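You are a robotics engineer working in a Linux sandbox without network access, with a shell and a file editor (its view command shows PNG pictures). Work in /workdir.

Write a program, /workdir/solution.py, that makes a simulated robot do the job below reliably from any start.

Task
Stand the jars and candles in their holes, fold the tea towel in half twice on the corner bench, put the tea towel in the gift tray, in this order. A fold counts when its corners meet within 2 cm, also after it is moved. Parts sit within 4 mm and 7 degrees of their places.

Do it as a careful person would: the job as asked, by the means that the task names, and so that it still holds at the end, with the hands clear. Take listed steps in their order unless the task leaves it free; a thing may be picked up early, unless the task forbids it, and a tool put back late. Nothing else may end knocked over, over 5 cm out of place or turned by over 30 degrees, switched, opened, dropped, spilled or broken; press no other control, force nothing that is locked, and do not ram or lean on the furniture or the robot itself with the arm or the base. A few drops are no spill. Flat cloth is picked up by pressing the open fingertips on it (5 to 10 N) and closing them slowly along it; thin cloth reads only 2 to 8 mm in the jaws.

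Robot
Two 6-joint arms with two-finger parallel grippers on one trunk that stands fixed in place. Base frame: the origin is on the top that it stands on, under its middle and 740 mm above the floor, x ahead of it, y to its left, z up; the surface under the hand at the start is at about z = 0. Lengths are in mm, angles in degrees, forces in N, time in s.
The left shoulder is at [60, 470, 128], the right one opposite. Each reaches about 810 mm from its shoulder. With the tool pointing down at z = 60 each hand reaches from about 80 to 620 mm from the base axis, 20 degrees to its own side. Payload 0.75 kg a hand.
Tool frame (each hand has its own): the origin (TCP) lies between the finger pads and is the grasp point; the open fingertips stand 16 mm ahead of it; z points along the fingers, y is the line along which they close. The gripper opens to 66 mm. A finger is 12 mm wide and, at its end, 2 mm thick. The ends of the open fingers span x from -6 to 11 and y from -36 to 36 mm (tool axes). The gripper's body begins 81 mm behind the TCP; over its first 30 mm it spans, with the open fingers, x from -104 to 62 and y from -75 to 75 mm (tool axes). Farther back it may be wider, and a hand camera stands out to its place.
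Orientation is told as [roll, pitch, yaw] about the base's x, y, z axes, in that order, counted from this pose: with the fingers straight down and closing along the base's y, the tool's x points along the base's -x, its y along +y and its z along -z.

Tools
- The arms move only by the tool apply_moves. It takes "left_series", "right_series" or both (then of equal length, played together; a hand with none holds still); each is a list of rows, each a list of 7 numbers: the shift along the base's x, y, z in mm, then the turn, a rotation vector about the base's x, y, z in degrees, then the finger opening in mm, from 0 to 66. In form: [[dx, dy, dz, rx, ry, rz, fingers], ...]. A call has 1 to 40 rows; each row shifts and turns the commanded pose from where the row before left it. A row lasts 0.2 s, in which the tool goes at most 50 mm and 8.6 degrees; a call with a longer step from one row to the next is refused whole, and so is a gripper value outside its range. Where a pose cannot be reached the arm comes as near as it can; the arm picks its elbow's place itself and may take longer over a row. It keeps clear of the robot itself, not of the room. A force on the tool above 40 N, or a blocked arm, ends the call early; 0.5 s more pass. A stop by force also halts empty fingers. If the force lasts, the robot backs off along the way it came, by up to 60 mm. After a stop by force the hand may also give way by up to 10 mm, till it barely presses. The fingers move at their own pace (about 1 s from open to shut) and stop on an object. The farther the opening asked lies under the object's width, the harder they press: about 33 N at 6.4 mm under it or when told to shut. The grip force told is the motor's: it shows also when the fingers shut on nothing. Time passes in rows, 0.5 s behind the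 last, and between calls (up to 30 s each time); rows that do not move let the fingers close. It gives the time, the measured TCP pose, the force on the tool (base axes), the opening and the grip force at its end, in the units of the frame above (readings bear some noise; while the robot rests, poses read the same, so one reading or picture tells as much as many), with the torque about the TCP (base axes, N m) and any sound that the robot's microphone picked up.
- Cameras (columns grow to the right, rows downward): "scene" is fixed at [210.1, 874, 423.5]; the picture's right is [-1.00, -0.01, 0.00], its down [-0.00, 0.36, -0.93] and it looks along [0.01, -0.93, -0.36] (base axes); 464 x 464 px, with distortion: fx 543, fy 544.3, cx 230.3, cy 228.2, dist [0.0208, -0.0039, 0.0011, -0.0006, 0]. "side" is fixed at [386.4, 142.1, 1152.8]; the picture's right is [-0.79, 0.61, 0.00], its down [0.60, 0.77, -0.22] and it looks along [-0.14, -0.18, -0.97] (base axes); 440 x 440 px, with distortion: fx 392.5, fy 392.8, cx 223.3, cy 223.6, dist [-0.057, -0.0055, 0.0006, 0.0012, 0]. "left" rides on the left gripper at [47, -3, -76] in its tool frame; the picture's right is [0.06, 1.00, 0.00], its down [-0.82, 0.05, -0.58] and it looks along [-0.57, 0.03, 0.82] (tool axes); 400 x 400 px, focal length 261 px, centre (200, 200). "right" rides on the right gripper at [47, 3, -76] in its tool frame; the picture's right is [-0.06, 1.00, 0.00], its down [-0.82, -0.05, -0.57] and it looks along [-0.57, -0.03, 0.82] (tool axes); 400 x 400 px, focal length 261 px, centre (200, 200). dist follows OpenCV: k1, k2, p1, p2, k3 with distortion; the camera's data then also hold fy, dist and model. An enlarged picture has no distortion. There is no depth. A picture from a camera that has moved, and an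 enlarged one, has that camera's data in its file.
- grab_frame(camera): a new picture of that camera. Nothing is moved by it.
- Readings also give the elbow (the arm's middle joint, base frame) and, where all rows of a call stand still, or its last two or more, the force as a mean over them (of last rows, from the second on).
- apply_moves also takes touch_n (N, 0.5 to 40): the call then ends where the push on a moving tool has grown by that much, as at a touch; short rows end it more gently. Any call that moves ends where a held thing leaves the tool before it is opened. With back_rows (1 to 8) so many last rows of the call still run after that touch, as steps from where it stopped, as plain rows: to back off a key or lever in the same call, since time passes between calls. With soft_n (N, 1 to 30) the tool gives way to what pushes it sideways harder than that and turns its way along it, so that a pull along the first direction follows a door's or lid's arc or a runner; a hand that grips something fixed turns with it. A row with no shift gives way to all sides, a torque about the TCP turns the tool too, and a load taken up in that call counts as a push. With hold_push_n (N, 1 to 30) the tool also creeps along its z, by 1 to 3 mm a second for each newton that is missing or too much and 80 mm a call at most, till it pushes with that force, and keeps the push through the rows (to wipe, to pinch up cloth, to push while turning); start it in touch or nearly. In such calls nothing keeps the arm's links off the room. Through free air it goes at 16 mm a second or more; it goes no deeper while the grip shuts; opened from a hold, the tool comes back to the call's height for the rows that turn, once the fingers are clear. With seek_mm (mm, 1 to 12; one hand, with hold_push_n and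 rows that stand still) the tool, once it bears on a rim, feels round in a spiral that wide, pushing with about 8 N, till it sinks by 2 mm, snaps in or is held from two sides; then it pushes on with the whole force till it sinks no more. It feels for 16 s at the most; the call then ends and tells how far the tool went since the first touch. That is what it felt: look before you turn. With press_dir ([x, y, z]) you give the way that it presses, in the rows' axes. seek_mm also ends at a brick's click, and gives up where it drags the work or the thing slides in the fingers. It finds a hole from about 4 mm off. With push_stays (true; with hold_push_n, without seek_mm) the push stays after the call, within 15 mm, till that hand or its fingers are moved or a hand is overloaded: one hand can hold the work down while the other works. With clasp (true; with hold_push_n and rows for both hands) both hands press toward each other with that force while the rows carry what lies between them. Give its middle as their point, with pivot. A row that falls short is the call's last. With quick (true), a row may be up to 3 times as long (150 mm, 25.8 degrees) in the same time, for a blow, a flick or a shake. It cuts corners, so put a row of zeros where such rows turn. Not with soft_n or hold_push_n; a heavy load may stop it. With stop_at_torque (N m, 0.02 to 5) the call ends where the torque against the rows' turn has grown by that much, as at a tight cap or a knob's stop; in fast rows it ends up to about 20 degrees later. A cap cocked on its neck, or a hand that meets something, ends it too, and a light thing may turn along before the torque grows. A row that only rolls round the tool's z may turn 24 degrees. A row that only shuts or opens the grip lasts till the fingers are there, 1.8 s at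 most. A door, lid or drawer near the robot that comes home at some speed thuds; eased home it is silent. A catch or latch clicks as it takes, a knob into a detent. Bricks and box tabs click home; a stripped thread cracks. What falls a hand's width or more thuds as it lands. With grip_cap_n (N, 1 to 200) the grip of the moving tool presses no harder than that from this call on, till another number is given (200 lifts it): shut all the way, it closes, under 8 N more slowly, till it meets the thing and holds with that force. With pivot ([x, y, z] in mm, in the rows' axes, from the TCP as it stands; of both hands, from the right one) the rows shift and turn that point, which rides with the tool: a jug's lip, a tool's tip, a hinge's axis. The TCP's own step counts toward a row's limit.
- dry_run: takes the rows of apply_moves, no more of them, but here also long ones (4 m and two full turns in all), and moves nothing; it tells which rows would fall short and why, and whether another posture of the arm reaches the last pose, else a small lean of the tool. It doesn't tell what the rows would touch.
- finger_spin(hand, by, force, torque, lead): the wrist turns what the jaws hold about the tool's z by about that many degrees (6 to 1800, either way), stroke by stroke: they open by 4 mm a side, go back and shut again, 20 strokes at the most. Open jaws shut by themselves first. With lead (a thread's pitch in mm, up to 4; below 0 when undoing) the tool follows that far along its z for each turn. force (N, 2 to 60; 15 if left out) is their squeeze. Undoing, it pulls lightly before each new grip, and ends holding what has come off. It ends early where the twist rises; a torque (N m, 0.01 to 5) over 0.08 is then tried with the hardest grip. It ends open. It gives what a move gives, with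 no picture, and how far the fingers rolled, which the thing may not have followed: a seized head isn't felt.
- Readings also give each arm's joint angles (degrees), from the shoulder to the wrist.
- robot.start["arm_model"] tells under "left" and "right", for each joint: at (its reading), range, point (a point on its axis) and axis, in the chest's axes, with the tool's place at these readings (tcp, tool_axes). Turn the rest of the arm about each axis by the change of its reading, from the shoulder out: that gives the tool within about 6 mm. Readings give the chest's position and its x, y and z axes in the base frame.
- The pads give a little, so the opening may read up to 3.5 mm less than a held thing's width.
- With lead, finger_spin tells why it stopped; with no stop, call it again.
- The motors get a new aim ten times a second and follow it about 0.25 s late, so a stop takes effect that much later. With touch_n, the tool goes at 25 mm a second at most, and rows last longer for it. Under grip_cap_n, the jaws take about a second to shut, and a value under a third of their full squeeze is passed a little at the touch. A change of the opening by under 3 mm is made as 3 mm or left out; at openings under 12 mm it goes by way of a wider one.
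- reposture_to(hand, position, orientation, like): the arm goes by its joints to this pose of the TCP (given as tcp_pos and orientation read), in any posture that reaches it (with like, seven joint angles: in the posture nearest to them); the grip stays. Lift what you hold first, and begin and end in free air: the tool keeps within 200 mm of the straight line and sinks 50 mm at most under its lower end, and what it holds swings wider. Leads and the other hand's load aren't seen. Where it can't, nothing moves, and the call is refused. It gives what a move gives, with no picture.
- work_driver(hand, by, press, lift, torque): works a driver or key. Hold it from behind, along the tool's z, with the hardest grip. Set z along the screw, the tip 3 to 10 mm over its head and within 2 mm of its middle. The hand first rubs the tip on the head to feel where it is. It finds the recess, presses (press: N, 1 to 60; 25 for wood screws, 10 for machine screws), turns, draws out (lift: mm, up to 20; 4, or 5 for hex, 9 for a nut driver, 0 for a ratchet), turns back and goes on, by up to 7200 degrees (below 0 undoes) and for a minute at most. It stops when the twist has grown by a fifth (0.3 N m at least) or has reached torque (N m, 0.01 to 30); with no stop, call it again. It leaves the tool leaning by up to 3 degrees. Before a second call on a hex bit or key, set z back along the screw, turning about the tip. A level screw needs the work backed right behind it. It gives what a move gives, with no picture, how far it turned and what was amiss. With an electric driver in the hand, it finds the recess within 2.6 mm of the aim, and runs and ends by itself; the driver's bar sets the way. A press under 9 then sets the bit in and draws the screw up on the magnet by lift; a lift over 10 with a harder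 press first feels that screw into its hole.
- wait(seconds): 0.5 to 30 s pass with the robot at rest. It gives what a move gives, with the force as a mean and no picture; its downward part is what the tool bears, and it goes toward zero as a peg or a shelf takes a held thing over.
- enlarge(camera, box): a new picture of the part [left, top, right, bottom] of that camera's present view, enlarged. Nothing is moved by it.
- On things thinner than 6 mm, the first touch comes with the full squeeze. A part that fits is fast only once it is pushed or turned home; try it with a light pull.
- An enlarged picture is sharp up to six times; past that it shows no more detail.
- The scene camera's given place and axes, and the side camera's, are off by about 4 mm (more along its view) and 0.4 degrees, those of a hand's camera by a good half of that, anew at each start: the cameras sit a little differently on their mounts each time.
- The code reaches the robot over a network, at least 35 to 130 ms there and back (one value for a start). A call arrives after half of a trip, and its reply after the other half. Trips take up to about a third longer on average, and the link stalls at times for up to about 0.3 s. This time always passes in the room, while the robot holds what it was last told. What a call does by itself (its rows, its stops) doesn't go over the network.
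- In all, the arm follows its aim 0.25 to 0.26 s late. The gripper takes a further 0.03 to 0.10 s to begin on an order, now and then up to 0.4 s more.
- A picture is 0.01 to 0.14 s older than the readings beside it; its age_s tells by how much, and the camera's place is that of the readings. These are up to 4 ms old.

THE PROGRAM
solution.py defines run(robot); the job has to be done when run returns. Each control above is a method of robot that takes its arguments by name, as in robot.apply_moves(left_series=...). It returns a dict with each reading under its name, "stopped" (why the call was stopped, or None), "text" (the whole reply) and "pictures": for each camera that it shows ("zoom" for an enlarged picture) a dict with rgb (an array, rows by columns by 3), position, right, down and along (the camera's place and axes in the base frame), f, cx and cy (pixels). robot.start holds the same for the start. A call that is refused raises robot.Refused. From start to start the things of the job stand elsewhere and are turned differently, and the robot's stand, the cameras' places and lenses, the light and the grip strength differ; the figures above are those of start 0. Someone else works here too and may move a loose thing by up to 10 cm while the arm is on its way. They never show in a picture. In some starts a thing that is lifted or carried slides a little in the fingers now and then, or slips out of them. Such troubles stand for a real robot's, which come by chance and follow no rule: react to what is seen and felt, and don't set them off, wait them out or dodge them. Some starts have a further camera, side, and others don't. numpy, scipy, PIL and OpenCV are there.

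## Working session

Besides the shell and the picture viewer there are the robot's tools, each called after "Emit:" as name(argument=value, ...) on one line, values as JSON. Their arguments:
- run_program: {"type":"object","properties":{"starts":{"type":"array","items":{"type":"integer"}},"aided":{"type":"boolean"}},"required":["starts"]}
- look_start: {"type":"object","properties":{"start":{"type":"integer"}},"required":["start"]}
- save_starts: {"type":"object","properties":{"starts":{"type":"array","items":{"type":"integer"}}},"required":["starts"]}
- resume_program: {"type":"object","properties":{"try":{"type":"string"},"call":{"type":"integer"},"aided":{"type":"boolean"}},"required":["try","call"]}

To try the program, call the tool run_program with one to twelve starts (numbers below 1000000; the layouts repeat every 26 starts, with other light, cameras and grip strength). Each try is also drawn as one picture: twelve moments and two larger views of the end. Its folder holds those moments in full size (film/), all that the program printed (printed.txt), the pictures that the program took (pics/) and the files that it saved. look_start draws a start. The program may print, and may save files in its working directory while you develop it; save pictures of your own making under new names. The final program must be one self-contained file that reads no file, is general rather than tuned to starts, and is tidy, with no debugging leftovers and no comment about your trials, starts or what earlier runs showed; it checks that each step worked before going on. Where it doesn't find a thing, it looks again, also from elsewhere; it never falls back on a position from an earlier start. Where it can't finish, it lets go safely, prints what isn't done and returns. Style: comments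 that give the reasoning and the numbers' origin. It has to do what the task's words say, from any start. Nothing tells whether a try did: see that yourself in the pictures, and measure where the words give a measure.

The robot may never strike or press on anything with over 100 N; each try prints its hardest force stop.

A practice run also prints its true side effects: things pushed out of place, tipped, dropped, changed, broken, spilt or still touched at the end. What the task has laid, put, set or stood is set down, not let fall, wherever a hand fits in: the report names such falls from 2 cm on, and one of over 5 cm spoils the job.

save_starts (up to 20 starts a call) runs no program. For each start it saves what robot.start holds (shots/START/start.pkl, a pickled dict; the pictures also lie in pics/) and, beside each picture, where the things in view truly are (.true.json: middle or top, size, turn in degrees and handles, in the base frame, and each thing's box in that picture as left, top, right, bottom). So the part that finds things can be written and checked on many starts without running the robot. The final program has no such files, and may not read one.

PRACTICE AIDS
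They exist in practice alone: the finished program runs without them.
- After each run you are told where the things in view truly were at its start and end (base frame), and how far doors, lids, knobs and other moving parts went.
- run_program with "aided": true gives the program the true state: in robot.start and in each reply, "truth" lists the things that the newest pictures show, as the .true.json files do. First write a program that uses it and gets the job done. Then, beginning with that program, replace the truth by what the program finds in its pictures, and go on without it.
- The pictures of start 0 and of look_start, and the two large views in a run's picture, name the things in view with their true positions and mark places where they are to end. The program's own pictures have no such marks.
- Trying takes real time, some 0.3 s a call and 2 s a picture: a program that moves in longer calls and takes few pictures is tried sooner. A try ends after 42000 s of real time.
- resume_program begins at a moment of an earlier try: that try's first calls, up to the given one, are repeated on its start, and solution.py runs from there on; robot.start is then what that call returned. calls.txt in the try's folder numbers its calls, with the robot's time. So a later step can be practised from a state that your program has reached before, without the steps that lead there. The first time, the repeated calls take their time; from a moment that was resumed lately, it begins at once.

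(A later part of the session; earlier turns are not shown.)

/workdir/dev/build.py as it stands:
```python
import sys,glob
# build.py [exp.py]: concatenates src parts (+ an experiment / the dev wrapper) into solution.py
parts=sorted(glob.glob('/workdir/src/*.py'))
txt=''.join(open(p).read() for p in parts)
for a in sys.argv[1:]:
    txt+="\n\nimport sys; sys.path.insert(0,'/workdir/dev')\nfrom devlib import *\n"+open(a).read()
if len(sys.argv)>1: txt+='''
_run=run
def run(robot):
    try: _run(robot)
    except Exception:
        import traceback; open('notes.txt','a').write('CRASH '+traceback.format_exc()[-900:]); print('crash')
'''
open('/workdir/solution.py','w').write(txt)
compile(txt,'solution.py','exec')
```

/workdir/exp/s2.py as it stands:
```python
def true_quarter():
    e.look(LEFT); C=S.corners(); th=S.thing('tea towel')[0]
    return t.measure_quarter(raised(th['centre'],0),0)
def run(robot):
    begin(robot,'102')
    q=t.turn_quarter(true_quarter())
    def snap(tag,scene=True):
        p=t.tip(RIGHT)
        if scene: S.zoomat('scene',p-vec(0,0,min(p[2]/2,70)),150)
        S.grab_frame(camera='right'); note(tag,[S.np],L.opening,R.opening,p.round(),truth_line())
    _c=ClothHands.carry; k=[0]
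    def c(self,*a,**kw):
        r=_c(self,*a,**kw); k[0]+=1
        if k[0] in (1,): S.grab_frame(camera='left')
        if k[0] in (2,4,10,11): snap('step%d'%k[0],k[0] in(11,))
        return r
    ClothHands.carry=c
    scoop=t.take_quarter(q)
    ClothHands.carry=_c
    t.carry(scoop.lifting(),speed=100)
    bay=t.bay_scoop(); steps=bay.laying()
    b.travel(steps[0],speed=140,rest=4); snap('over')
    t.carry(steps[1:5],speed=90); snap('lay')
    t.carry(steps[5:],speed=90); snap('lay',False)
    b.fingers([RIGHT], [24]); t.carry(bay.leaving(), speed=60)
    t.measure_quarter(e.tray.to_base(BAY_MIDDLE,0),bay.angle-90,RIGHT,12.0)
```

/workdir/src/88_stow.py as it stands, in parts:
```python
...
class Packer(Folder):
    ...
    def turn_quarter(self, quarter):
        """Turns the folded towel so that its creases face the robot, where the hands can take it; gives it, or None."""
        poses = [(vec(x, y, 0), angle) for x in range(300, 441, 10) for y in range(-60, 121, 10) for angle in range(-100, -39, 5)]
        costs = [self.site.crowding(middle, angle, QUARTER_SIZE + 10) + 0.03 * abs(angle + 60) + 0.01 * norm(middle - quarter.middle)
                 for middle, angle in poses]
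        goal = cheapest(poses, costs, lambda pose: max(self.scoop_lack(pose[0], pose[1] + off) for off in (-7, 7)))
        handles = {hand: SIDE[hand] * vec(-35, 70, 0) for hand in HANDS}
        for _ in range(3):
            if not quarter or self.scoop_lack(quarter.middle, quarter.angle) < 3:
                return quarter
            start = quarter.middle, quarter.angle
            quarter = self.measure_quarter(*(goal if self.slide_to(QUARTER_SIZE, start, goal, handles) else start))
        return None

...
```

```bash
cd /workdir && sed -i 's/0.03 \* abs(angle + 60) + 0.01 \* norm(middle - quarter.middle)/0.03 * abs(angle + 80) + 0.01 * norm(middle - quarter.middle)/' src/88_stow.py && python3 dev/build.py exp/base.py exp/s2.py && cat dev/tail.sh && W=220 dev/tail.sh 102 2 4 16
```

```text
#!/bin/bash
# tail.sh RUN [starts]: the notes after the parts
r=$1; shift; for d in $(ls -d /workdir/runs/${r}_start* | sort -V); do s=${d##*start}; if [ $# -gt 0 ] && ! echo " $* " | grep -q " $s "; then continue; fi; echo "== $s"; sed -n "/${FROM:-PARTS DONE}/,\$p" $d/notes.txt | sed 's/ open [0-9.]* [0-9.]*$/ &/; s/stopped in row/row/; s/Half([^ ]* e[^ ]* s[^ ]* c[^ ]* ->/->/' | cut -c1-${W:-170}; done
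== 2
#306 t466 PARTS DONE; GAP 65.03366846465688
#311 t469 LOOK [86, 87, 88, 89] (338,142,2) (279,7,2) (370,-80,1) (404,107,1) gaps [147, 190, 74, 125, 224, 160]
#317 t489 pull_apart Cloth [C-1(439,107,0)L165..C-1(417,122,0)L43] -> True  open 0.0 0.0
#322 t496 LOOK [90, 91, 92, 93] (364,169,2) (241,99,2) (168,-69,1) (448,114,1) gaps [141, 334, 100, 183, 308, 207]
#328 t512 pull_apart Cloth [C1(136,-57,0)L145,C-1(461,111,0)L60] -> True  open 0.0 0.0
#333 t519 LOOK [94, 95, 96, 97] (363,178,2) (241,100,2) (163,-71,1) (456,109,1) gaps [144, 343, 115, 187, 319, 215]
#339 t536 pull_apart Cloth [C1(130,-59,0)L143..C-1(282,158,0)L74] -> True  open 0.0 0.0
#344 t542 LOOK [98, 99, 100, 101] (362,184,2) (241,102,2) (170,-68,1) (458,104,1) gaps [146, 335, 124, 184, 316, 217]
#354 t581 shake_out Cloth [C1(137,-57,0)L87] -> True  open 43.7 66.0
#359 t587 LOOK [102, 103, 104, 105] (500,63,3) (251,26,1) (250,-54,24) (481,82,3) gaps [251, 268, 26, 83, 276, 236]
#365 t604 pull_apart Cloth [C-1(409,104,0)L47..C1(486,151,0)L75] -> True  open 0.0 0.0
#370 t610 LOOK [106, 107, 108, 109] (477,75,3) (191,-2,1) (189,-86,5) (457,81,3) gaps [296, 315, 20, 84, 329, 278]
#376 t627 pull_apart Cloth [C-1(454,1,0)L125] -> True  open 0.0 0.0
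#381 t633 LOOK [110, 111, 112, 113] (468,72,4) (182,4,1) (150,-77,7) (447,78,5) gaps [293, 335, 21, 87, 351, 275]
#381 t633 pull_apart Cloth [] -> False  open 66.0 66.0
#392 t673 shake_out Cloth [] -> True  open 44.2 66.0
#397 t679 LOOK [114, 115, 116, 117] (236,-42,2) (439,90,1) (441,184,1) (280,18,7) gaps [242, 231, 74, 94, 305, 174]
#403 t697 pull_apart Cloth [C1(222,-23,0)L71,C1(456,181,0)L31] -> True  open 0.0 0.0
#408 t703 LOOK [118, 119, 120, 121] (179,-55,3) (419,90,1) (378,178,1) (270,11,5) gaps [280, 198, 112, 97, 306, 168]
#414 t720 pull_apart Cloth [C1(168,-36,0)L123..C1(395,181,0)L35] -> True  open 0.0 0.0
#414 t720 TROUBLE the tea towel cannot be spread out
== 4
#320 t460 PARTS DONE; GAP 45.53846153846155
#325 t464 LOOK [90, 91, 92, 93] (418,100,2) (356,-30,1) (433,-119,1) (487,58,1) gaps [144, 185, 80, 117, 219, 157]
#331 t485 pull_apart Cloth [C-1(484,74,0)L73..C-1(338,72,0)L70] -> True  open 0.0 0.0
#336 t493 LOOK [94, 95, 96, 97] (496,140,2) (250,28,1) (156,-69,1) (452,-84,1) gaps [270, 296, 228, 135, 399, 230]
#346 t526 hang_out [C1(487,123,0)L91,C-1(464,-78,0)L202] -> True  open 43.7 44.1
#351 t531 LOOK [98, 99, 100, 101] (450,153,1) (218,142,3) (207,-125,1) (463,-108,3) gaps [232, 256, 261, 267, 369, 350]
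#361 t563 hang_out [C-1(210,128,0)L323,C1(209,-104,0)L318] -> True  open 43.7 44.1
#366 t568 LOOK [102, 103, 104, 105] (197,134,1) (461,145,5) (452,-121,4) (228,-129,14) gaps [264, 224, 265, 266, 360, 359]
#376 t602 hang_out [C-1(193,120,0)L325,C1(216,-118,0)L144] -> True  open 43.7 44.5
#381 t606 LOOK [106, 107, 108, 109] (467,154,3) (204,135,3) (212,-136,1) (459,-112,15) gaps [263, 248, 266, 271, 386, 355]
#391 t638 hang_out [C-1(198,120,0)L174,C1(302,-116,0)L151] -> True  open 44.5 44.5
#396 t643 LOOK [110, 111, 112, 113] (221,46,1) (459,146,4) (367,-84,2) (326,-177,7) gaps [258, 101, 246, 247, 195, 349]
#406 t678 hang_out [C-1(230,30,0)L233,C1(348,-172,0)L127] -> True  open 43.7 44.1
#411 t683 LOOK [114, 115, 116, 117] (454,159,4) (217,129,2) (236,-141,1) (429,-109,10) gaps [238, 195, 269, 270, 370, 318]
#421 t715 hang_out [C-1(212,115,0)L236,C1(234,-120,0)L199] -> True  open 44.1 44.1
#426 t720 LOOK [118, 119, 120, 121] (200,135,1) (461,145,4) (464,-121,4) (221,-135,9) gaps [261, 243, 270, 266, 367, 368]
#426 t720 FLAT Layer(209,1,0)a2.7n8 shear -1.8
#434 t736 stretch {r:(238,-113,0), l:(414,123,0)} 14.7 -> None  open 0.0 0.0
#439 t742 LOOK [122, 123, 124, 125] (207,132,1) (465,154,4) (460,-114,4) (223,-136,9) gaps [258, 238, 268, 268, 352, 377]
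#447 t758 stretch {r:(245,-115,0), l:(407,135,0)} 10.0 -> None  open 0.0 0.0
#452 t764 LOOK [126, 127, 128, 129] (210,136,1) (466,160,4) (457,-107,4) (226,-130,9) gaps [257, 232, 266, 267, 346, 376]
#462 t796 fold_across Layer(219,4,0)a5.7n10 -> (295,16,0)  open 23.9 24.3
#464 t802 HALF [130] Half(293,7,0)a177 e-1/0 s4/3 c194/196 (387,142,1) (401,137,1) (386,-134,14) (387,-132,1) gaps [14, 13, 274, 271, 276, 269]
#472 t830 HALF [131] Half(332,46,0)a-96 e-1/3 s3/-0 c198/199 (210,147,1) (217,157,1) (474,119,14) (472,122,1) gaps [12, 13, 263, 260, 265, 257]
#480 t846 HALF [132] Half(346,38,0)a-91 e28/2 snan/1 c205/204 (214,126,1) (219,137,1) (482,126,14) (480,128,1) gaps [12, 13, 266, 263, 268, 261]
#485 t852 LOOK [133, 134, 135, 136] (214,126,1) (219,137,1) (482,126,14) (480,128,1) gaps [12, 13, 266, 263, 268, 261]
#485 t852 SHORT ['left', 'right'] 10 [(41, 68), (-7, 68)]
#485 t852 hang_out [C1(231,141,0)L198,C-1(470,136,0)L193] -> False  open 66.1 66.1
#509 t919 hang_out [C-1(221,-59,0)L199,C1(465,-64,0)L194] -> True  open 44.5 43.7
#514 t924 LOOK [137, 138, 139, 140] (260,146,1) (406,145,1) (410,-129,1) (263,-123,8) gaps [146, 147, 269, 274, 313, 303]
#514 t924 FLAT Layer(258,16,0)a1.1n9 shear -4.1
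#522 t942 stretch {r:(285,-102,0), l:(464,131,0)} 27.8 -> None  open 0.0 0.0
#527 t948 LOOK [141, 142, 143, 144] (269,136,1) (409,154,2) (403,-116,1) (260,-123,9) gaps [141, 143, 259, 270, 285, 314]
#537 t979 fold_across Layer(269,7,0)a2.7n12 -> (295,16,0)  open 24.3 23.9
#539 t984 HALF [145] Half(157,7,0)a-179 e13/1 s6/0 cnan/nan (382,144,1) (390,69,6) (225,-138,4) (391,-129,1) gaps [75, 166, 273, 264, 322, 198]
#544 t993 LOOK [146, 147, 148, 149] (382,144,1) (390,69,6) (225,-138,4) (391,-129,1) gaps [75, 166, 273, 264, 322, 198]
#554 t1026 hang_out [C1(387,127,0)L103,C-1(395,-111,0)L113] -> True  open 44.5 44.1
#559 t1030 LOOK [150, 151, 152, 153] (460,150,1) (496,68,3) (404,-147,8) (470,-82,10) gaps [89, 92, 232, 233, 302, 152]
#565 t1052 STOP row 4 (right hand): the held thing left the tool; the commanded pose is now the
#569 t1066 hang_out [C-1(396,137,0)L144,C1(339,-71,0)L101] -> True  open 43.7 44.5
#574 t1071 LOOK [154, 155, 156, 157] (433,208,1) (425,144,13) (334,61,1) (309,95,1) gaps [65, 42, 167, 123, 177, 126]
#580 t1091 pull_apart Cloth [C1(347,139,0)L67..C1(322,146,0)L146] -> True  open 0.0 0.0
#588 t1100 LOOK [158, 159, 160, 161, 162, 163] (522,168,11) (432,123,1) (185,27,1) (263,187,10) gaps [101, 178, 259, 265, 365, 180]
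#588 t1100 SHORT ['left', 'right'] 10 [(35, 39), (-7, 30)]
#588 t1100 hang_out [C1(275,196,0)L155,C-1(515,185,0)L77] -> False  open 66.1 66.1
#588 t1100 SHORT ['left', 'right'] 10 [(30, 38), (-7, 68)]
#588 t1100 hang_out [C1(275,196,0)L155,C-1(516,152,0)L137] -> False  open 66.1 66.1
#594 t1117 pull_apart Cloth [C1(275,196,0)L155..C-1(516,152,0)L137] -> True  open 0.0 0.0
#602 t1125 LOOK [164, 165, 166, 167, 168, 169] (516,150,5) (391,116,1) (168,-39,1) (250,184,11) gaps [129, 237, 268, 271, 396, 156]
#602 t1125 SHORT ['left', 'right'] 10 [(33, 46), (-7, 53)]
#602 t1125 hang_out [C1(262,191,0)L258,C-1(495,156,0)L75] -> False  open 66.1 66.1
#602 t1125 pull_apart Cloth [C1(262,191,0)L258..C-1(213,-91,0)L85] -> False  open 66.1 66.1
#613 t1167 shake_out Cloth [C1(262,191,0)L258..C-1(213,-91,0)L85] -> True  open 44.5 66.1
#618 t1173 LOOK [170, 171, 172, 173] (400,-45,1) (239,-32,1) (258,93,1) (501,128,1) gaps [161, 245, 200, 126, 198, 306]
#628 t1207 hang_out [C-1(214,132,0)L163,C1(206,-64,0)L209] -> True  open 44.1 44.1
#636 t1214 LOOK [174, 175, 176, 177, 178, 179] (256,-81,1) (446,-100,3) (398,125,18) (297,172,14) gaps [190, 111, 256, 230, 250, 310]
#646 t1248 hang_out [C-1(277,173,0)L176,C1(250,-59,0)L185] -> True  open 44.1 44.1
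#651 t1252 LOOK [180, 181, 182, 183] (462,-117,3) (200,-118,1) (207,156,10) (463,136,6) gaps [262, 256, 253, 274, 373, 365]
#661 t1285 hang_out [C-1(195,144,0)L277,C1(269,-98,0)L258] -> True  open 43.7 44.1
#666 t1290 LOOK [184, 185, 186, 187] (331,-149,1) (344,-55,2) (480,178,9) (216,54,7) gaps [94, 291, 233, 269, 359, 168]
#676 t1324 hang_out [C-1(222,48,0)L84,C1(304,-175,0)L163] -> True  open 44.1 44.5
#676 t1324 TROUBLE the tea towel cannot be spread out
== 16
#309 t459 PARTS DONE; GAP 65.03366846465688
#314 t462 LOOK [88, 89, 90, 91] (400,95,2) (327,-12,3) (445,-172,1) (457,54,3) gaps [129, 226, 70, 198, 270, 145]
#320 t481 pull_apart Cloth [C1(422,-161,0)L85..C-1(323,56,0)L73] -> True  open 0.0 0.0
#325 t487 LOOK [92, 93, 94, 95] (505,148,1) (343,82,1) (138,-74,1) (496,-28,1) gaps [174, 360, 176, 257, 428, 188]
#335 t524 hang_out [C1(499,128,0)L108,C-1(509,-17,0)L389] -> True  open 44.4 44.1
#340 t529 LOOK [96, 97, 98, 99] (456,150,1) (280,155,3) (201,-97,1) (487,-88,3) gaps [176, 286, 240, 264, 355, 319]
#350 t564 hang_out [C-1(260,142,0)L68,C1(194,-78,0)L340] -> True  open 43.8 44.4
#355 t569 LOOK [100, 101, 102, 103] (175,167,1) (502,161,8) (433,-100,3) (183,-93,19) gaps [327, 250, 260, 270, 371, 407]
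#365 t599 hang_out [C-1(167,148,0)L325,C1(161,-88,0)L261] -> True  open 44.4 44.4
#370 t603 LOOK [104, 105, 106, 107] (456,157,4) (227,171,2) (206,-106,1) (472,-101,19) gaps [229, 266, 258, 277, 362, 366]
#370 t603 FLAT Layer(210,32,0)a-3.2n13 shear 1.9
#378 t620 stretch {l:(238,147,0), r:(474,-93,0)} 15.1 -> None  open 0.0 0.0
#383 t626 LOOK [108, 109, 110, 111] (459,156,5) (226,174,2) (215,-102,1) (480,-107,16) gaps [233, 265, 264, 276, 355, 379]
#393 t659 fold_across Layer(215,37,0)a-3.1n13 -> (295,20,0)  open 23.8 23.8
#395 t663 HALF [112] Half(300,23,0)a-180 e1/-1 s6/6 c196/196 (403,161,3) (398,166,1) (401,-111,1) (403,-107,2) gaps [7, 4, 268, 277, 272, 273]
#403 t688 HALF [113] Half(327,68,0)a-100 e2/2 s6/36 c196/196 (219,192,2) (220,193,1) (479,136,1) (475,139,1) gaps [1, 5, 261, 265, 265, 260]
#408 t695 LOOK [114, 115, 116, 117] (219,192,2) (220,193,1) (479,136,1) (475,139,1) gaps [1, 5, 261, 265, 265, 260]
#408 t695 SHORT ['left', 'right'] 10 [(34, 64), (-7, 68)]
#408 t695 hang_out [C1(233,188,0)L198,C-1(457,143,0)L195] -> False  open 66.1 66.1
#413 t712 STOP row 7 (left hand): the held thing left the tool; the commanded pose is now the 
#419 t729 hang_out [C-1(197,-7,0)L197,C1(428,-52,0)L194] -> True  open 44.4 44.1
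#424 t734 LOOK [118, 119, 120, 121] (425,160,1) (311,151,1) (302,-121,1) (436,-98,3) gaps [114, 135, 258, 272, 306, 278]
#434 t769 hang_out [C-1(279,135,0)L223,C1(276,-102,0)L241] -> True  open 44.4 44.1
#439 t774 LOOK [122, 123, 124, 125] (242,170,1) (438,149,3) (433,-123,1) (236,-100,11) gaps [197, 198, 270, 272, 349, 320]
#449 t808 hang_out [C-1(234,150,0)L193,C1(225,-86,0)L197] -> True  open 44.4 44.4
#454 t813 LOOK [126, 127, 128, 129] (464,158,3) (239,156,1) (237,-121,1) (469,-107,14) gaps [225, 232, 265, 277, 359, 349]
#464 t847 hang_out [C-1(213,137,0)L314,C1(212,-102,0)L315] -> True  open 44.1 44.4
#469 t852 LOOK [130, 131, 132, 133] (230,167,1) (433,157,3) (435,-116,1) (235,-101,11) gaps [203, 200, 268, 273, 349, 325]
#479 t882 hang_out [C-1(223,147,0)L199,C1(225,-89,0)L200] -> True  open 44.1 44.1
#484 t887 LOOK [134, 135, 136, 137] (467,158,3) (245,146,1) (250,-128,1) (476,-105,12) gaps [222, 227, 263, 274, 359, 341]
#494 t921 hang_out [C-1(220,128,0)L311,C1(225,-110,0)L242] -> True  open 43.5 44.1
#499 t926 LOOK [138, 139, 140, 141] (242,176,1) (441,154,3) (448,-120,1) (238,-92,13) gaps [200, 212, 268, 274, 360, 319]
#505 t946 STOP row 4 (right hand): the held thing left the tool; the commanded pose is now the
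#509 t959 hang_out [C-1(234,157,0)L198,C1(226,-81,0)L207] -> True  open 43.5 44.4
#517 t966 LOOK [142, 143, 144, 145, 146, 147] (461,176,1) (213,173,36) (319,94,2) (266,103,9) gaps [250, 54, 208, 136, 163, 91]
#523 t986 pull_apart Cloth [C1(506,128,0)L65,C1(193,153,0)L104] -> True  open 0.0 0.0
#531 t994 LOOK [148, 149, 150, 151, 152, 153] (462,175,1) (213,172,32) (319,94,2) (266,103,9) gaps [250, 54, 208, 134, 164, 89]
#537 t1014 pull_apart Cloth [C1(507,128,0)L65,C1(194,157,0)L92] -> True  open 0.0 0.0
#537 t1014 TROUBLE the tea towel cannot be spread out
```

Emit:
resume_program(try="102_start6", call=374, aided=true)

```text
start 6: the program ran to its end; ended at 714 s after 53 calls; force stops 0; side effects: none; picture: runs/109_start6/film.png
truly, at the start (base frame, mm): gift tray middle [379.0, -396.0, 12.0], turned -59.0 degrees; jam jar middle [305.0, 254.0, 33.0], turned 93.0 degrees; jam jar middle [442.0, 213.0, 33.0], turned 79.0 degrees; jam jar middle [467.0, 306.0, 33.0], turned -73.0 degrees; beeswax candle middle [336.0, 207.0, 41.0], turned -10.0 degrees; beeswax candle middle [387.0, 246.0, 41.0], turned 18.0 degrees; beeswax candle middle [513.0, 203.0, 35.0], turned -1.0 degrees; tea towel middle [399.0, -33.0, 23.0], its own corners [[426.0, 79.0, 2.0], [348.0, -48.0, 1.0], [391.0, -160.0, 1.0], [483.0, 32.0, 1.0]], 22% lying open; corner bench top [350.0, -72.0, 0.0], turned -90.0 degrees; gift tray top [331.0, -425.0, 6.0], turned -59.0 degrees; plywood goods board middle [380.0, 262.0, 5.0], turned -90.0 degrees; green t-shirt middle [429.0, 460.0, 35.0], its own corners (two of the hem, then the upper outer ends) [[331.0, 438.0, 2.0], [421.0, 425.0, 1.0], [500.0, 389.0, 1.0], [394.0, 558.0, 1.0]], the middle of its top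 edge [526.0, 499.0, 8.0], 22% lying open
truly, at the end (base frame, mm): gift tray middle [398.0, -382.0, 12.0], turned -59.0 degrees; jam jar middle [464.0, -255.0, 33.0], turned 9.0 degrees; jam jar middle [541.0, -383.0, 33.0], turned -67.0 degrees; jam jar middle [502.0, -319.0, 33.0], turned 131.0 degrees; beeswax candle middle [451.0, -350.0, 41.0], turned -136.0 degrees; beeswax candle middle [490.0, -414.0, 41.0], turned -99.0 degrees; beeswax candle middle [413.0, -286.0, 41.0], turned -97.0 degrees; tea towel middle [345.0, -420.0, 10.0], its own corners [[338.0, -533.0, 10.0], [346.0, -530.0, 17.0], [336.0, -531.0, 7.0], [337.0, -530.0, 8.0]], 27% lying open; corner bench top [350.0, -72.0, 0.0], turned -90.0 degrees; gift tray top [349.0, -411.0, 6.0], turned -59.0 degrees; plywood goods board middle [380.0, 261.0, 5.0], turned -90.0 degrees; green t-shirt middle [429.0, 460.0, 35.0], its own corners (two of the hem, then the upper outer ends) [[331.0, 438.0, 2.0], [421.0, 425.0, 1.0], [500.0, 389.0, 1.0], [394.0, 558.0, 1.0]], the middle of its top edge [526.0, 499.0, 8.0], 22% lying open
```

```bash
cd /workdir && cat runs/109_start6/notes.txt | cut -c1-220; ls runs/109_start6/pics | head -40; cat dev/pics.py
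```

```text
#3 t631 QUARTER [2] ('(407,7,0)', -9, 142, 199, np.float64(0.94)) (487,83,3) (483,84,12) (488,83,1) (486,85,2) gaps [9, 3, 2, 12, 2, 10]
#11 t654 QUARTER [3] ('(401,9,0)', -72, 141, 204, np.float64(0.93)) (511,-30,3) (509,-27,10) (511,-30,1) (511,-28,2) gaps [7, 2, 2, 9, 2, 8]
#21 t672 step2 [5] 2.0 65.6 [313. -21.  42.] (511,-29,3) (509,-25,10) (510,-29,1) (511,-26,2) gaps [8, 3, 3, 9, 2, 8]
#26 t676 step4 [6] 2.0 65.6 [349.  -7.  31.] (511,-29,3) (509,-25,10) (510,-29,1) (511,-26,2) gaps [8, 3, 3, 9, 2, 8]
#33 t684 step10 [7] 2.0 3.7 [329. -16.   8.] (511,-29,3) (509,-25,10) (510,-29,1) (511,-26,2) gaps [8, 3, 3, 9, 2, 8]
#39 t687 step11 [10] 24.1 3.7 [328. -16.   7.] (511,-29,3) (509,-25,10) (510,-29,1) (511,-26,2) gaps [8, 3, 3, 9, 2, 8]
#40 t691 take_quarter Quarter -> Scoop open 24.1 3.7
#44 t701 over [12] 24.1 3.4 [ 440. -554.  257.] (382,-590,80) (396,-602,82) (378,-575,78) (381,-576,79) gaps [18, 3, 14, 32, 15, 30]
#47 t704 lay [14] 24.1 3.7 [ 381. -456.  155.] (367,-572,9) (378,-574,13) (365,-569,8) (367,-569,10) gaps [11, 2, 3, 14, 3, 12]
#49 t707 lay [15] 24.1 3.7 [ 316. -349.   17.] (338,-532,10) (346,-530,17) (336,-530,7) (337,-530,8) gaps [10, 1, 3, 14, 4, 12]
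#53 t714 QUARTER [16] ('(348,-413,0)', 212, 140, 205, np.float64(0.94)) (338,-533,10) (346,-530,17) (336,-531,7) (337,-530,8) gaps [11, 1, 3, 14, 4, 12]
421_zoom.json
421_zoom.png
422_left.json
422_left.png
424_zoom.json
424_zoom.png
432_zoom.json
432_zoom.png
440_left.json
440_left.png
443_right.json
443_right.png
448_right.json
448_right.png
455_right.json
455_right.png
459_scene.json
459_scene.png
460_zoom.json
460_zoom.png
461_right.json
461_right.png
465_zoom.json
465_zoom.png
466_right.json
466_right.png
468_zoom.json
468_zoom.png
469_right.json
469_right.png
471_right.json
471_right.png
475_zoom.json
475_zoom.png
# pics.py RUN cols size [RUN/]start:n-m,k ...: raw pictures of a run
import sys,cv2,numpy as np,glob,os
run,cols,size=sys.argv[1],int(sys.argv[2]),int(sys.argv[3]); ims=[]
if os.path.exists('/workdir/viz/a.png'): os.remove('/workdir/viz/a.png')
for a in sys.argv[4:]:
    if '/' in a: run,a=a.split('/')
    r=run
    if ':' in a: s,a=a.split(':'); r=f'{run}_start{s}'
    r=glob.glob(f'/workdir/runs/{r}' if 'start' in r else f'/workdir/runs/{r}_*')[0]
    for rng in a.split(','):
      lo,hi=(rng.split('-')+[rng])[:2]
      for n in range(int(lo),int(hi)+1):
        if not os.path.exists(f'{r}/p{n:03d}.png'): continue
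        im=cv2.resize(cv2.imread(f'{r}/p{n:03d}.png'),(size,size),interpolation=cv2.INTER_AREA); cv2.putText(im,f"{r.split('start')[-1]}:{n}",(4,14),0,.5,(0,255,255),2); ims.append(im)
ims+=[ims[0]*0]*(-len(ims)%cols); cv2.imwrite('/workdir/viz/a.png',np.vstack([np.hstack(ims[i:i+cols]) for i in range(0,len(ims),cols)]))
```

```bash
cd /workdir && python3 dev/pics.py 109 5 300 6:2-16
```

```text
(no output)
```

View /workdir/viz/a.png

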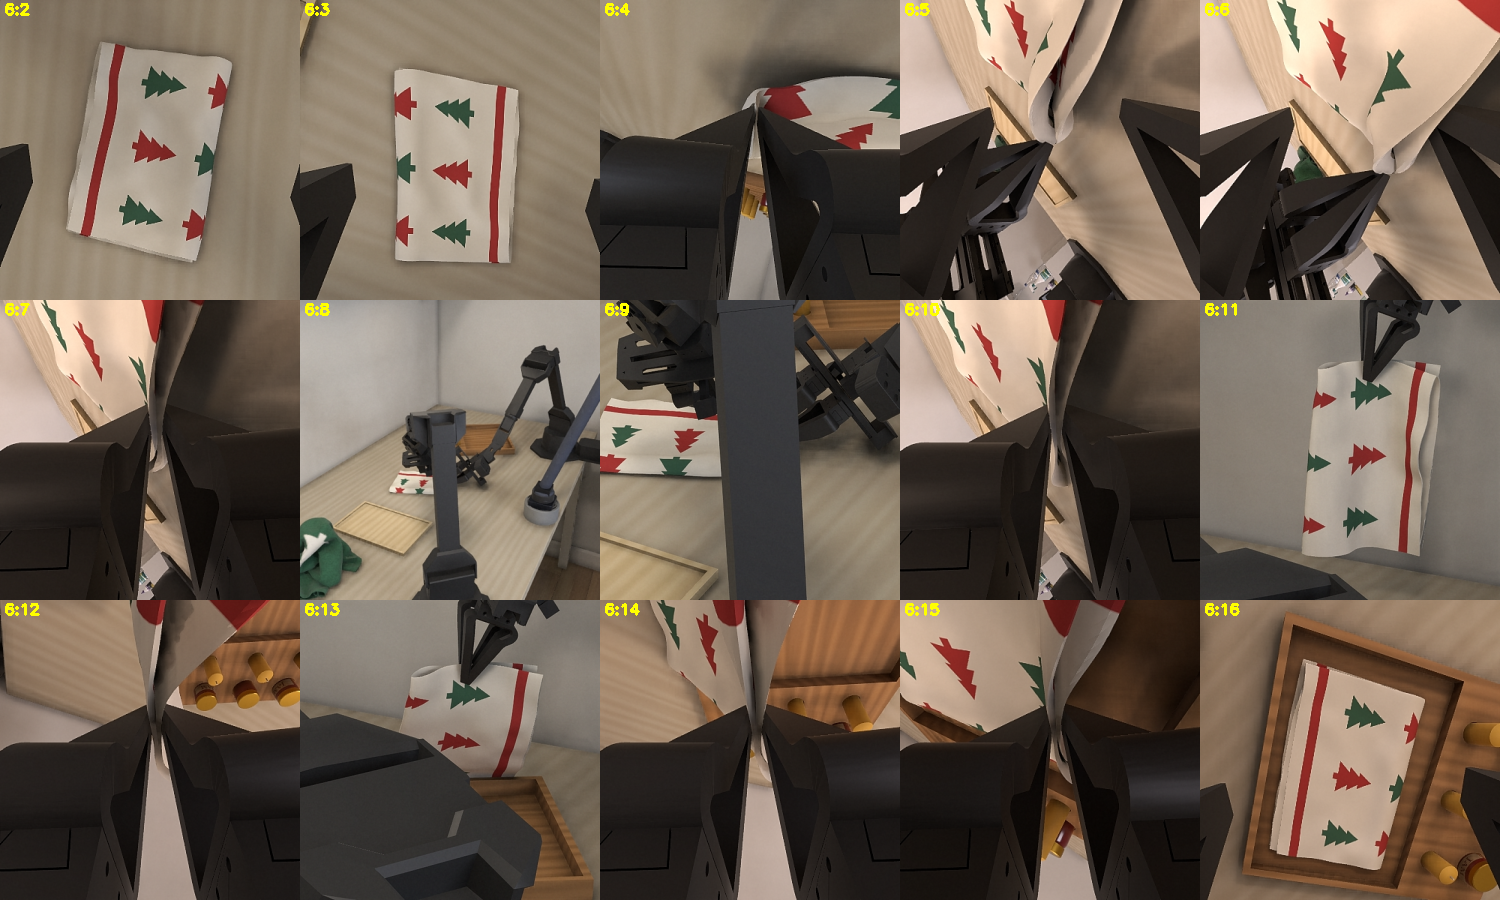

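Emit:
resume_program(try="102_start0", call=376, aided=true)

```text
start 0: the program ran to its end; ended at 701 s after 52 calls; force stops 0; side effects: none; picture: runs/110_start0/film.png
truly, at the start (base frame, mm): gift tray middle [329.0, -428.0, 12.0], turned -6.0 degrees; jam jar middle [237.0, 359.0, 33.0], turned 2.0 degrees; jam jar middle [353.0, 343.0, 33.0], turned -19.0 degrees; jam jar middle [413.0, 343.0, 33.0], turned -90.0 degrees; beeswax candle middle [256.0, 276.0, 41.0], turned -90.0 degrees; beeswax candle middle [314.0, 279.0, 41.0], turned 149.0 degrees; beeswax candle middle [393.0, 272.0, 41.0], turned -135.0 degrees; tea towel middle [373.0, 5.0, 21.0], its own corners [[387.0, 120.0, 2.0], [318.0, -9.0, 1.0], [394.0, -110.0, 1.0], [404.0, 79.0, 1.0]], 24% lying open; corner bench top [300.0, -22.0, 0.0], turned -90.0 degrees; gift tray top [323.0, -484.0, 6.0], turned -6.0 degrees; plywood goods board middle [330.0, 312.0, 5.0], turned -90.0 degrees; green t-shirt middle [379.0, 510.0, 35.0], its own corners (two of the hem, then the upper outer ends) [[281.0, 488.0, 2.0], [371.0, 475.0, 1.0], [450.0, 439.0, 1.0], [344.0, 608.0, 1.0]], the middle of its top edge [476.0, 549.0, 8.0], 22% lying open
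truly, at the end (base frame, mm): gift tray middle [333.0, -427.0, 12.0], turned -6.0 degrees; jam jar middle [421.0, -314.0, 33.0], turned 176.0 degrees; jam jar middle [272.0, -298.0, 33.0], turned -107.0 degrees; jam jar middle [347.0, -306.0, 33.0], turned -176.0 degrees; beeswax candle middle [266.0, -357.0, 41.0], turned -176.0 degrees; beeswax candle middle [340.0, -366.0, 41.0], turned 54.0 degrees; beeswax candle middle [414.0, -374.0, 41.0], turned 120.0 degrees; tea towel middle [326.0, -485.0, 10.0], its own corners [[233.0, -415.0, 10.0], [227.0, -428.0, 15.0], [238.0, -423.0, 7.0], [239.0, -417.0, 8.0]], 27% lying open; corner bench top [300.0, -22.0, 0.0], turned -90.0 degrees; gift tray top [327.0, -484.0, 6.0], turned -6.0 degrees; plywood goods board middle [328.0, 313.0, 5.0], turned -90.0 degrees; green t-shirt middle [379.0, 510.0, 35.0], its own corners (two of the hem, then the upper outer ends) [[281.0, 488.0, 2.0], [371.0, 475.0, 1.0], [450.0, 439.0, 1.0], [344.0, 608.0, 1.0]], the middle of its top edge [476.0, 549.0, 8.0], 22% lying open
```

Emit:
resume_program(try="102_start1", call=465, aided=true)

```text
start 1: the program ran to its end; ended at 884 s after 44 calls; force stops 0; side effects: none; picture: runs/111_start1/film.png
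truly, at the start (base frame, mm): gift tray middle [327.0, -310.0, 12.0], turned 66.0 degrees; jam jar middle [305.0, 277.0, 33.0], turned 35.0 degrees; jam jar middle [393.0, 274.0, 33.0], turned -91.0 degrees; jam jar middle [467.0, 272.0, 33.0], turned -91.0 degrees; beeswax candle middle [318.0, 208.0, 41.0], turned -91.0 degrees; beeswax candle middle [392.0, 206.0, 41.0], turned -91.0 degrees; beeswax candle middle [433.0, 204.0, 41.0], turned 0.0 degrees; tea towel middle [436.0, -23.0, 23.0], its own corners [[453.0, 91.0, 2.0], [379.0, -39.0, 2.0], [410.0, -142.0, 1.0], [511.0, 25.0, 1.0]], 23% lying open; corner bench top [350.0, -72.0, 0.0], turned -90.0 degrees; gift tray top [379.0, -333.0, 6.0], turned 66.0 degrees; plywood goods board middle [393.0, 242.0, 5.0], turned -91.0 degrees; green t-shirt middle [429.0, 460.0, 35.0], its own corners (two of the hem, then the upper outer ends) [[331.0, 438.0, 2.0], [421.0, 425.0, 1.0], [500.0, 389.0, 1.0], [394.0, 558.0, 1.0]], the middle of its top edge [526.0, 499.0, 8.0], 22% lying open
truly, at the end (base frame, mm): gift tray middle [408.0, -390.0, 12.0], turned 65.0 degrees; jam jar middle [265.0, -408.0, 33.0], turned -61.0 degrees; jam jar middle [329.0, -271.0, 33.0], turned -167.0 degrees; jam jar middle [297.0, -339.0, 33.0], turned 173.0 degrees; beeswax candle middle [320.0, -432.0, 41.0], turned 163.0 degrees; beeswax candle middle [352.0, -364.0, 41.0], turned 125.0 degrees; beeswax candle middle [382.0, -296.0, 41.0], turned -116.0 degrees; tea towel middle [431.0, 2.0, 5.0], its own corners [[542.0, 20.0, 4.0], [529.0, -26.0, 13.0], [539.0, -29.0, 3.0], [539.0, -26.0, 1.0]], 28% lying open; corner bench top [350.0, -72.0, 0.0], turned -90.0 degrees; plywood goods board middle [393.0, 242.0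, 5.0], turned -91.0 degrees; green t-shirt middle [429.0, 460.0, 35.0], its own corners (two of the hem, then the upper outer ends) [[331.0, 438.0, 2.0], [421.0, 425.0, 1.0], [500.0, 389.0, 1.0], [394.0, 558.0, 1.0]], the middle of its top edge [526.0, 499.0, 8.0], 22% lying open
crash
```

```bash
cd /workdir && cat runs/110_start0/notes.txt runs/111_start1/notes.txt | cut -c1-220;  python3 dev/pics.py 110 6 250 0:2-5,7,11,13,16 111/1:2-5,7,11,13,16
```

```text
#3 t621 QUARTER [2] ('(391,50,0)', -6, 141, 201, np.float64(0.96)) (475,132,3) (468,130,11) (471,135,1) (471,136,3) gaps [10, 2, 5, 11, 5, 10]
#11 t642 QUARTER [3] ('(391,49,0)', -71, 141, 203, np.float64(0.93)) (508,10,4) (503,14,11) (506,16,1) (507,16,3) gaps [9, 2, 6, 10, 7, 9]
#21 t660 step2 [5] 1.5 66.0 [304.  21.  43.] (506,11,4) (500,16,11) (504,17,1) (504,17,3) gaps [10, 2, 6, 10, 7, 9]
#25 t664 step4 [6] 1.5 66.0 [340.  31.  35.] (506,12,4) (501,16,11) (504,17,1) (504,17,3) gaps [9, 2, 5, 10, 6, 8]
#32 t670 step10 [7] 1.5 3.3 [319.  25.   9.] (505,13,4) (499,17,11) (503,18,1) (503,18,3) gaps [10, 2, 5, 10, 6, 9]
#38 t674 step11 [10] 23.7 3.3 [318.  24.   7.] (505,13,4) (499,18,11) (503,18,1) (503,19,3) gaps [10, 2, 6, 10, 6, 9]
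#39 t678 take_quarter Quarter -> Scoop open 23.7 3.3
#43 t688 over [12] 23.7 3.3 [ 160. -461.  254.] (148,-403,82) (136,-408,87) (162,-411,83) (157,-423,82) gaps [13, 13, 21, 26, 16, 26]
#46 t691 lay [14] 23.7 3.3 [ 267. -477.  156.] (185,-422,4) (174,-436,9) (189,-429,6) (190,-423,7) gaps [18, 6, 5, 16, 8, 20]
#48 t694 lay [15] 23.7 3.6 [ 395. -492.   19.] (233,-415,10) (227,-428,15) (239,-423,7) (239,-417,8) gaps [15, 6, 6, 15, 10, 17]
#52 t701 QUARTER [16] ('(326,-489,0)', 448, 145, 209, np.float64(0.91)) (233,-415,10) (227,-428,15) (238,-423,7) (239,-417,8) gaps [15, 6, 6, 14, 9, 17]
#3 t822 QUARTER [2] ('(410,-4,0)', -10, 140, 200, np.float64(0.96)) (485,76,16) (478,69,14) (495,74,3) (492,74,1) gaps [10, 3, 16, 20, 16, 19]
#11 t839 QUARTER [3] ('(461,14,0)', -71, 138, 90, np.float64(0.74)) (507,-36,18) (497,-36,12) (508,-44,3) (507,-41,1) gaps [11, 3, 17, 16, 17, 15]
#22 t860 step2 [5] 2.2 65.9 [445.   9.  44.] (523,-17,4) (502,-52,13) (511,-59,3) (511,-56,1) gaps [41, 3, 40, 15, 43, 15]
#28 t866 step4 [6] 2.2 65.1 [474.  20.  35.] (545,32,2) (538,-17,14) (550,-21,3) (549,-18,1) gaps [50, 3, 50, 16, 53, 17]
#35 t874 step10 [7] 2.2 0.0 [458.  14.  12.] (545,36,1) (541,-14,13) (553,-17,3) (552,-14,1) gaps [51, 3, 50, 15, 53, 16]
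#41 t878 step11 [10] 24.1 0.0 [458.  14.  12.] (554,32,3) (542,-15,13) (553,-18,3) (552,-15,1) gaps [49, 3, 47, 15, 50, 15]
#44 t884 take_quarter Quarter -> None open 24.1 43.7
CRASH Traceback (most recent call last):
  File "solution.py", line 2840, in run
    try: _run(robot)
         ~~~~^^^^^^^
  File "solution.py", line 2830, in run
    t.carry(scoop.lifting(),speed=100)
            ^^^^^^^^^^^^^
AttributeError: 'NoneType' object has no attribute 'lifting'
```

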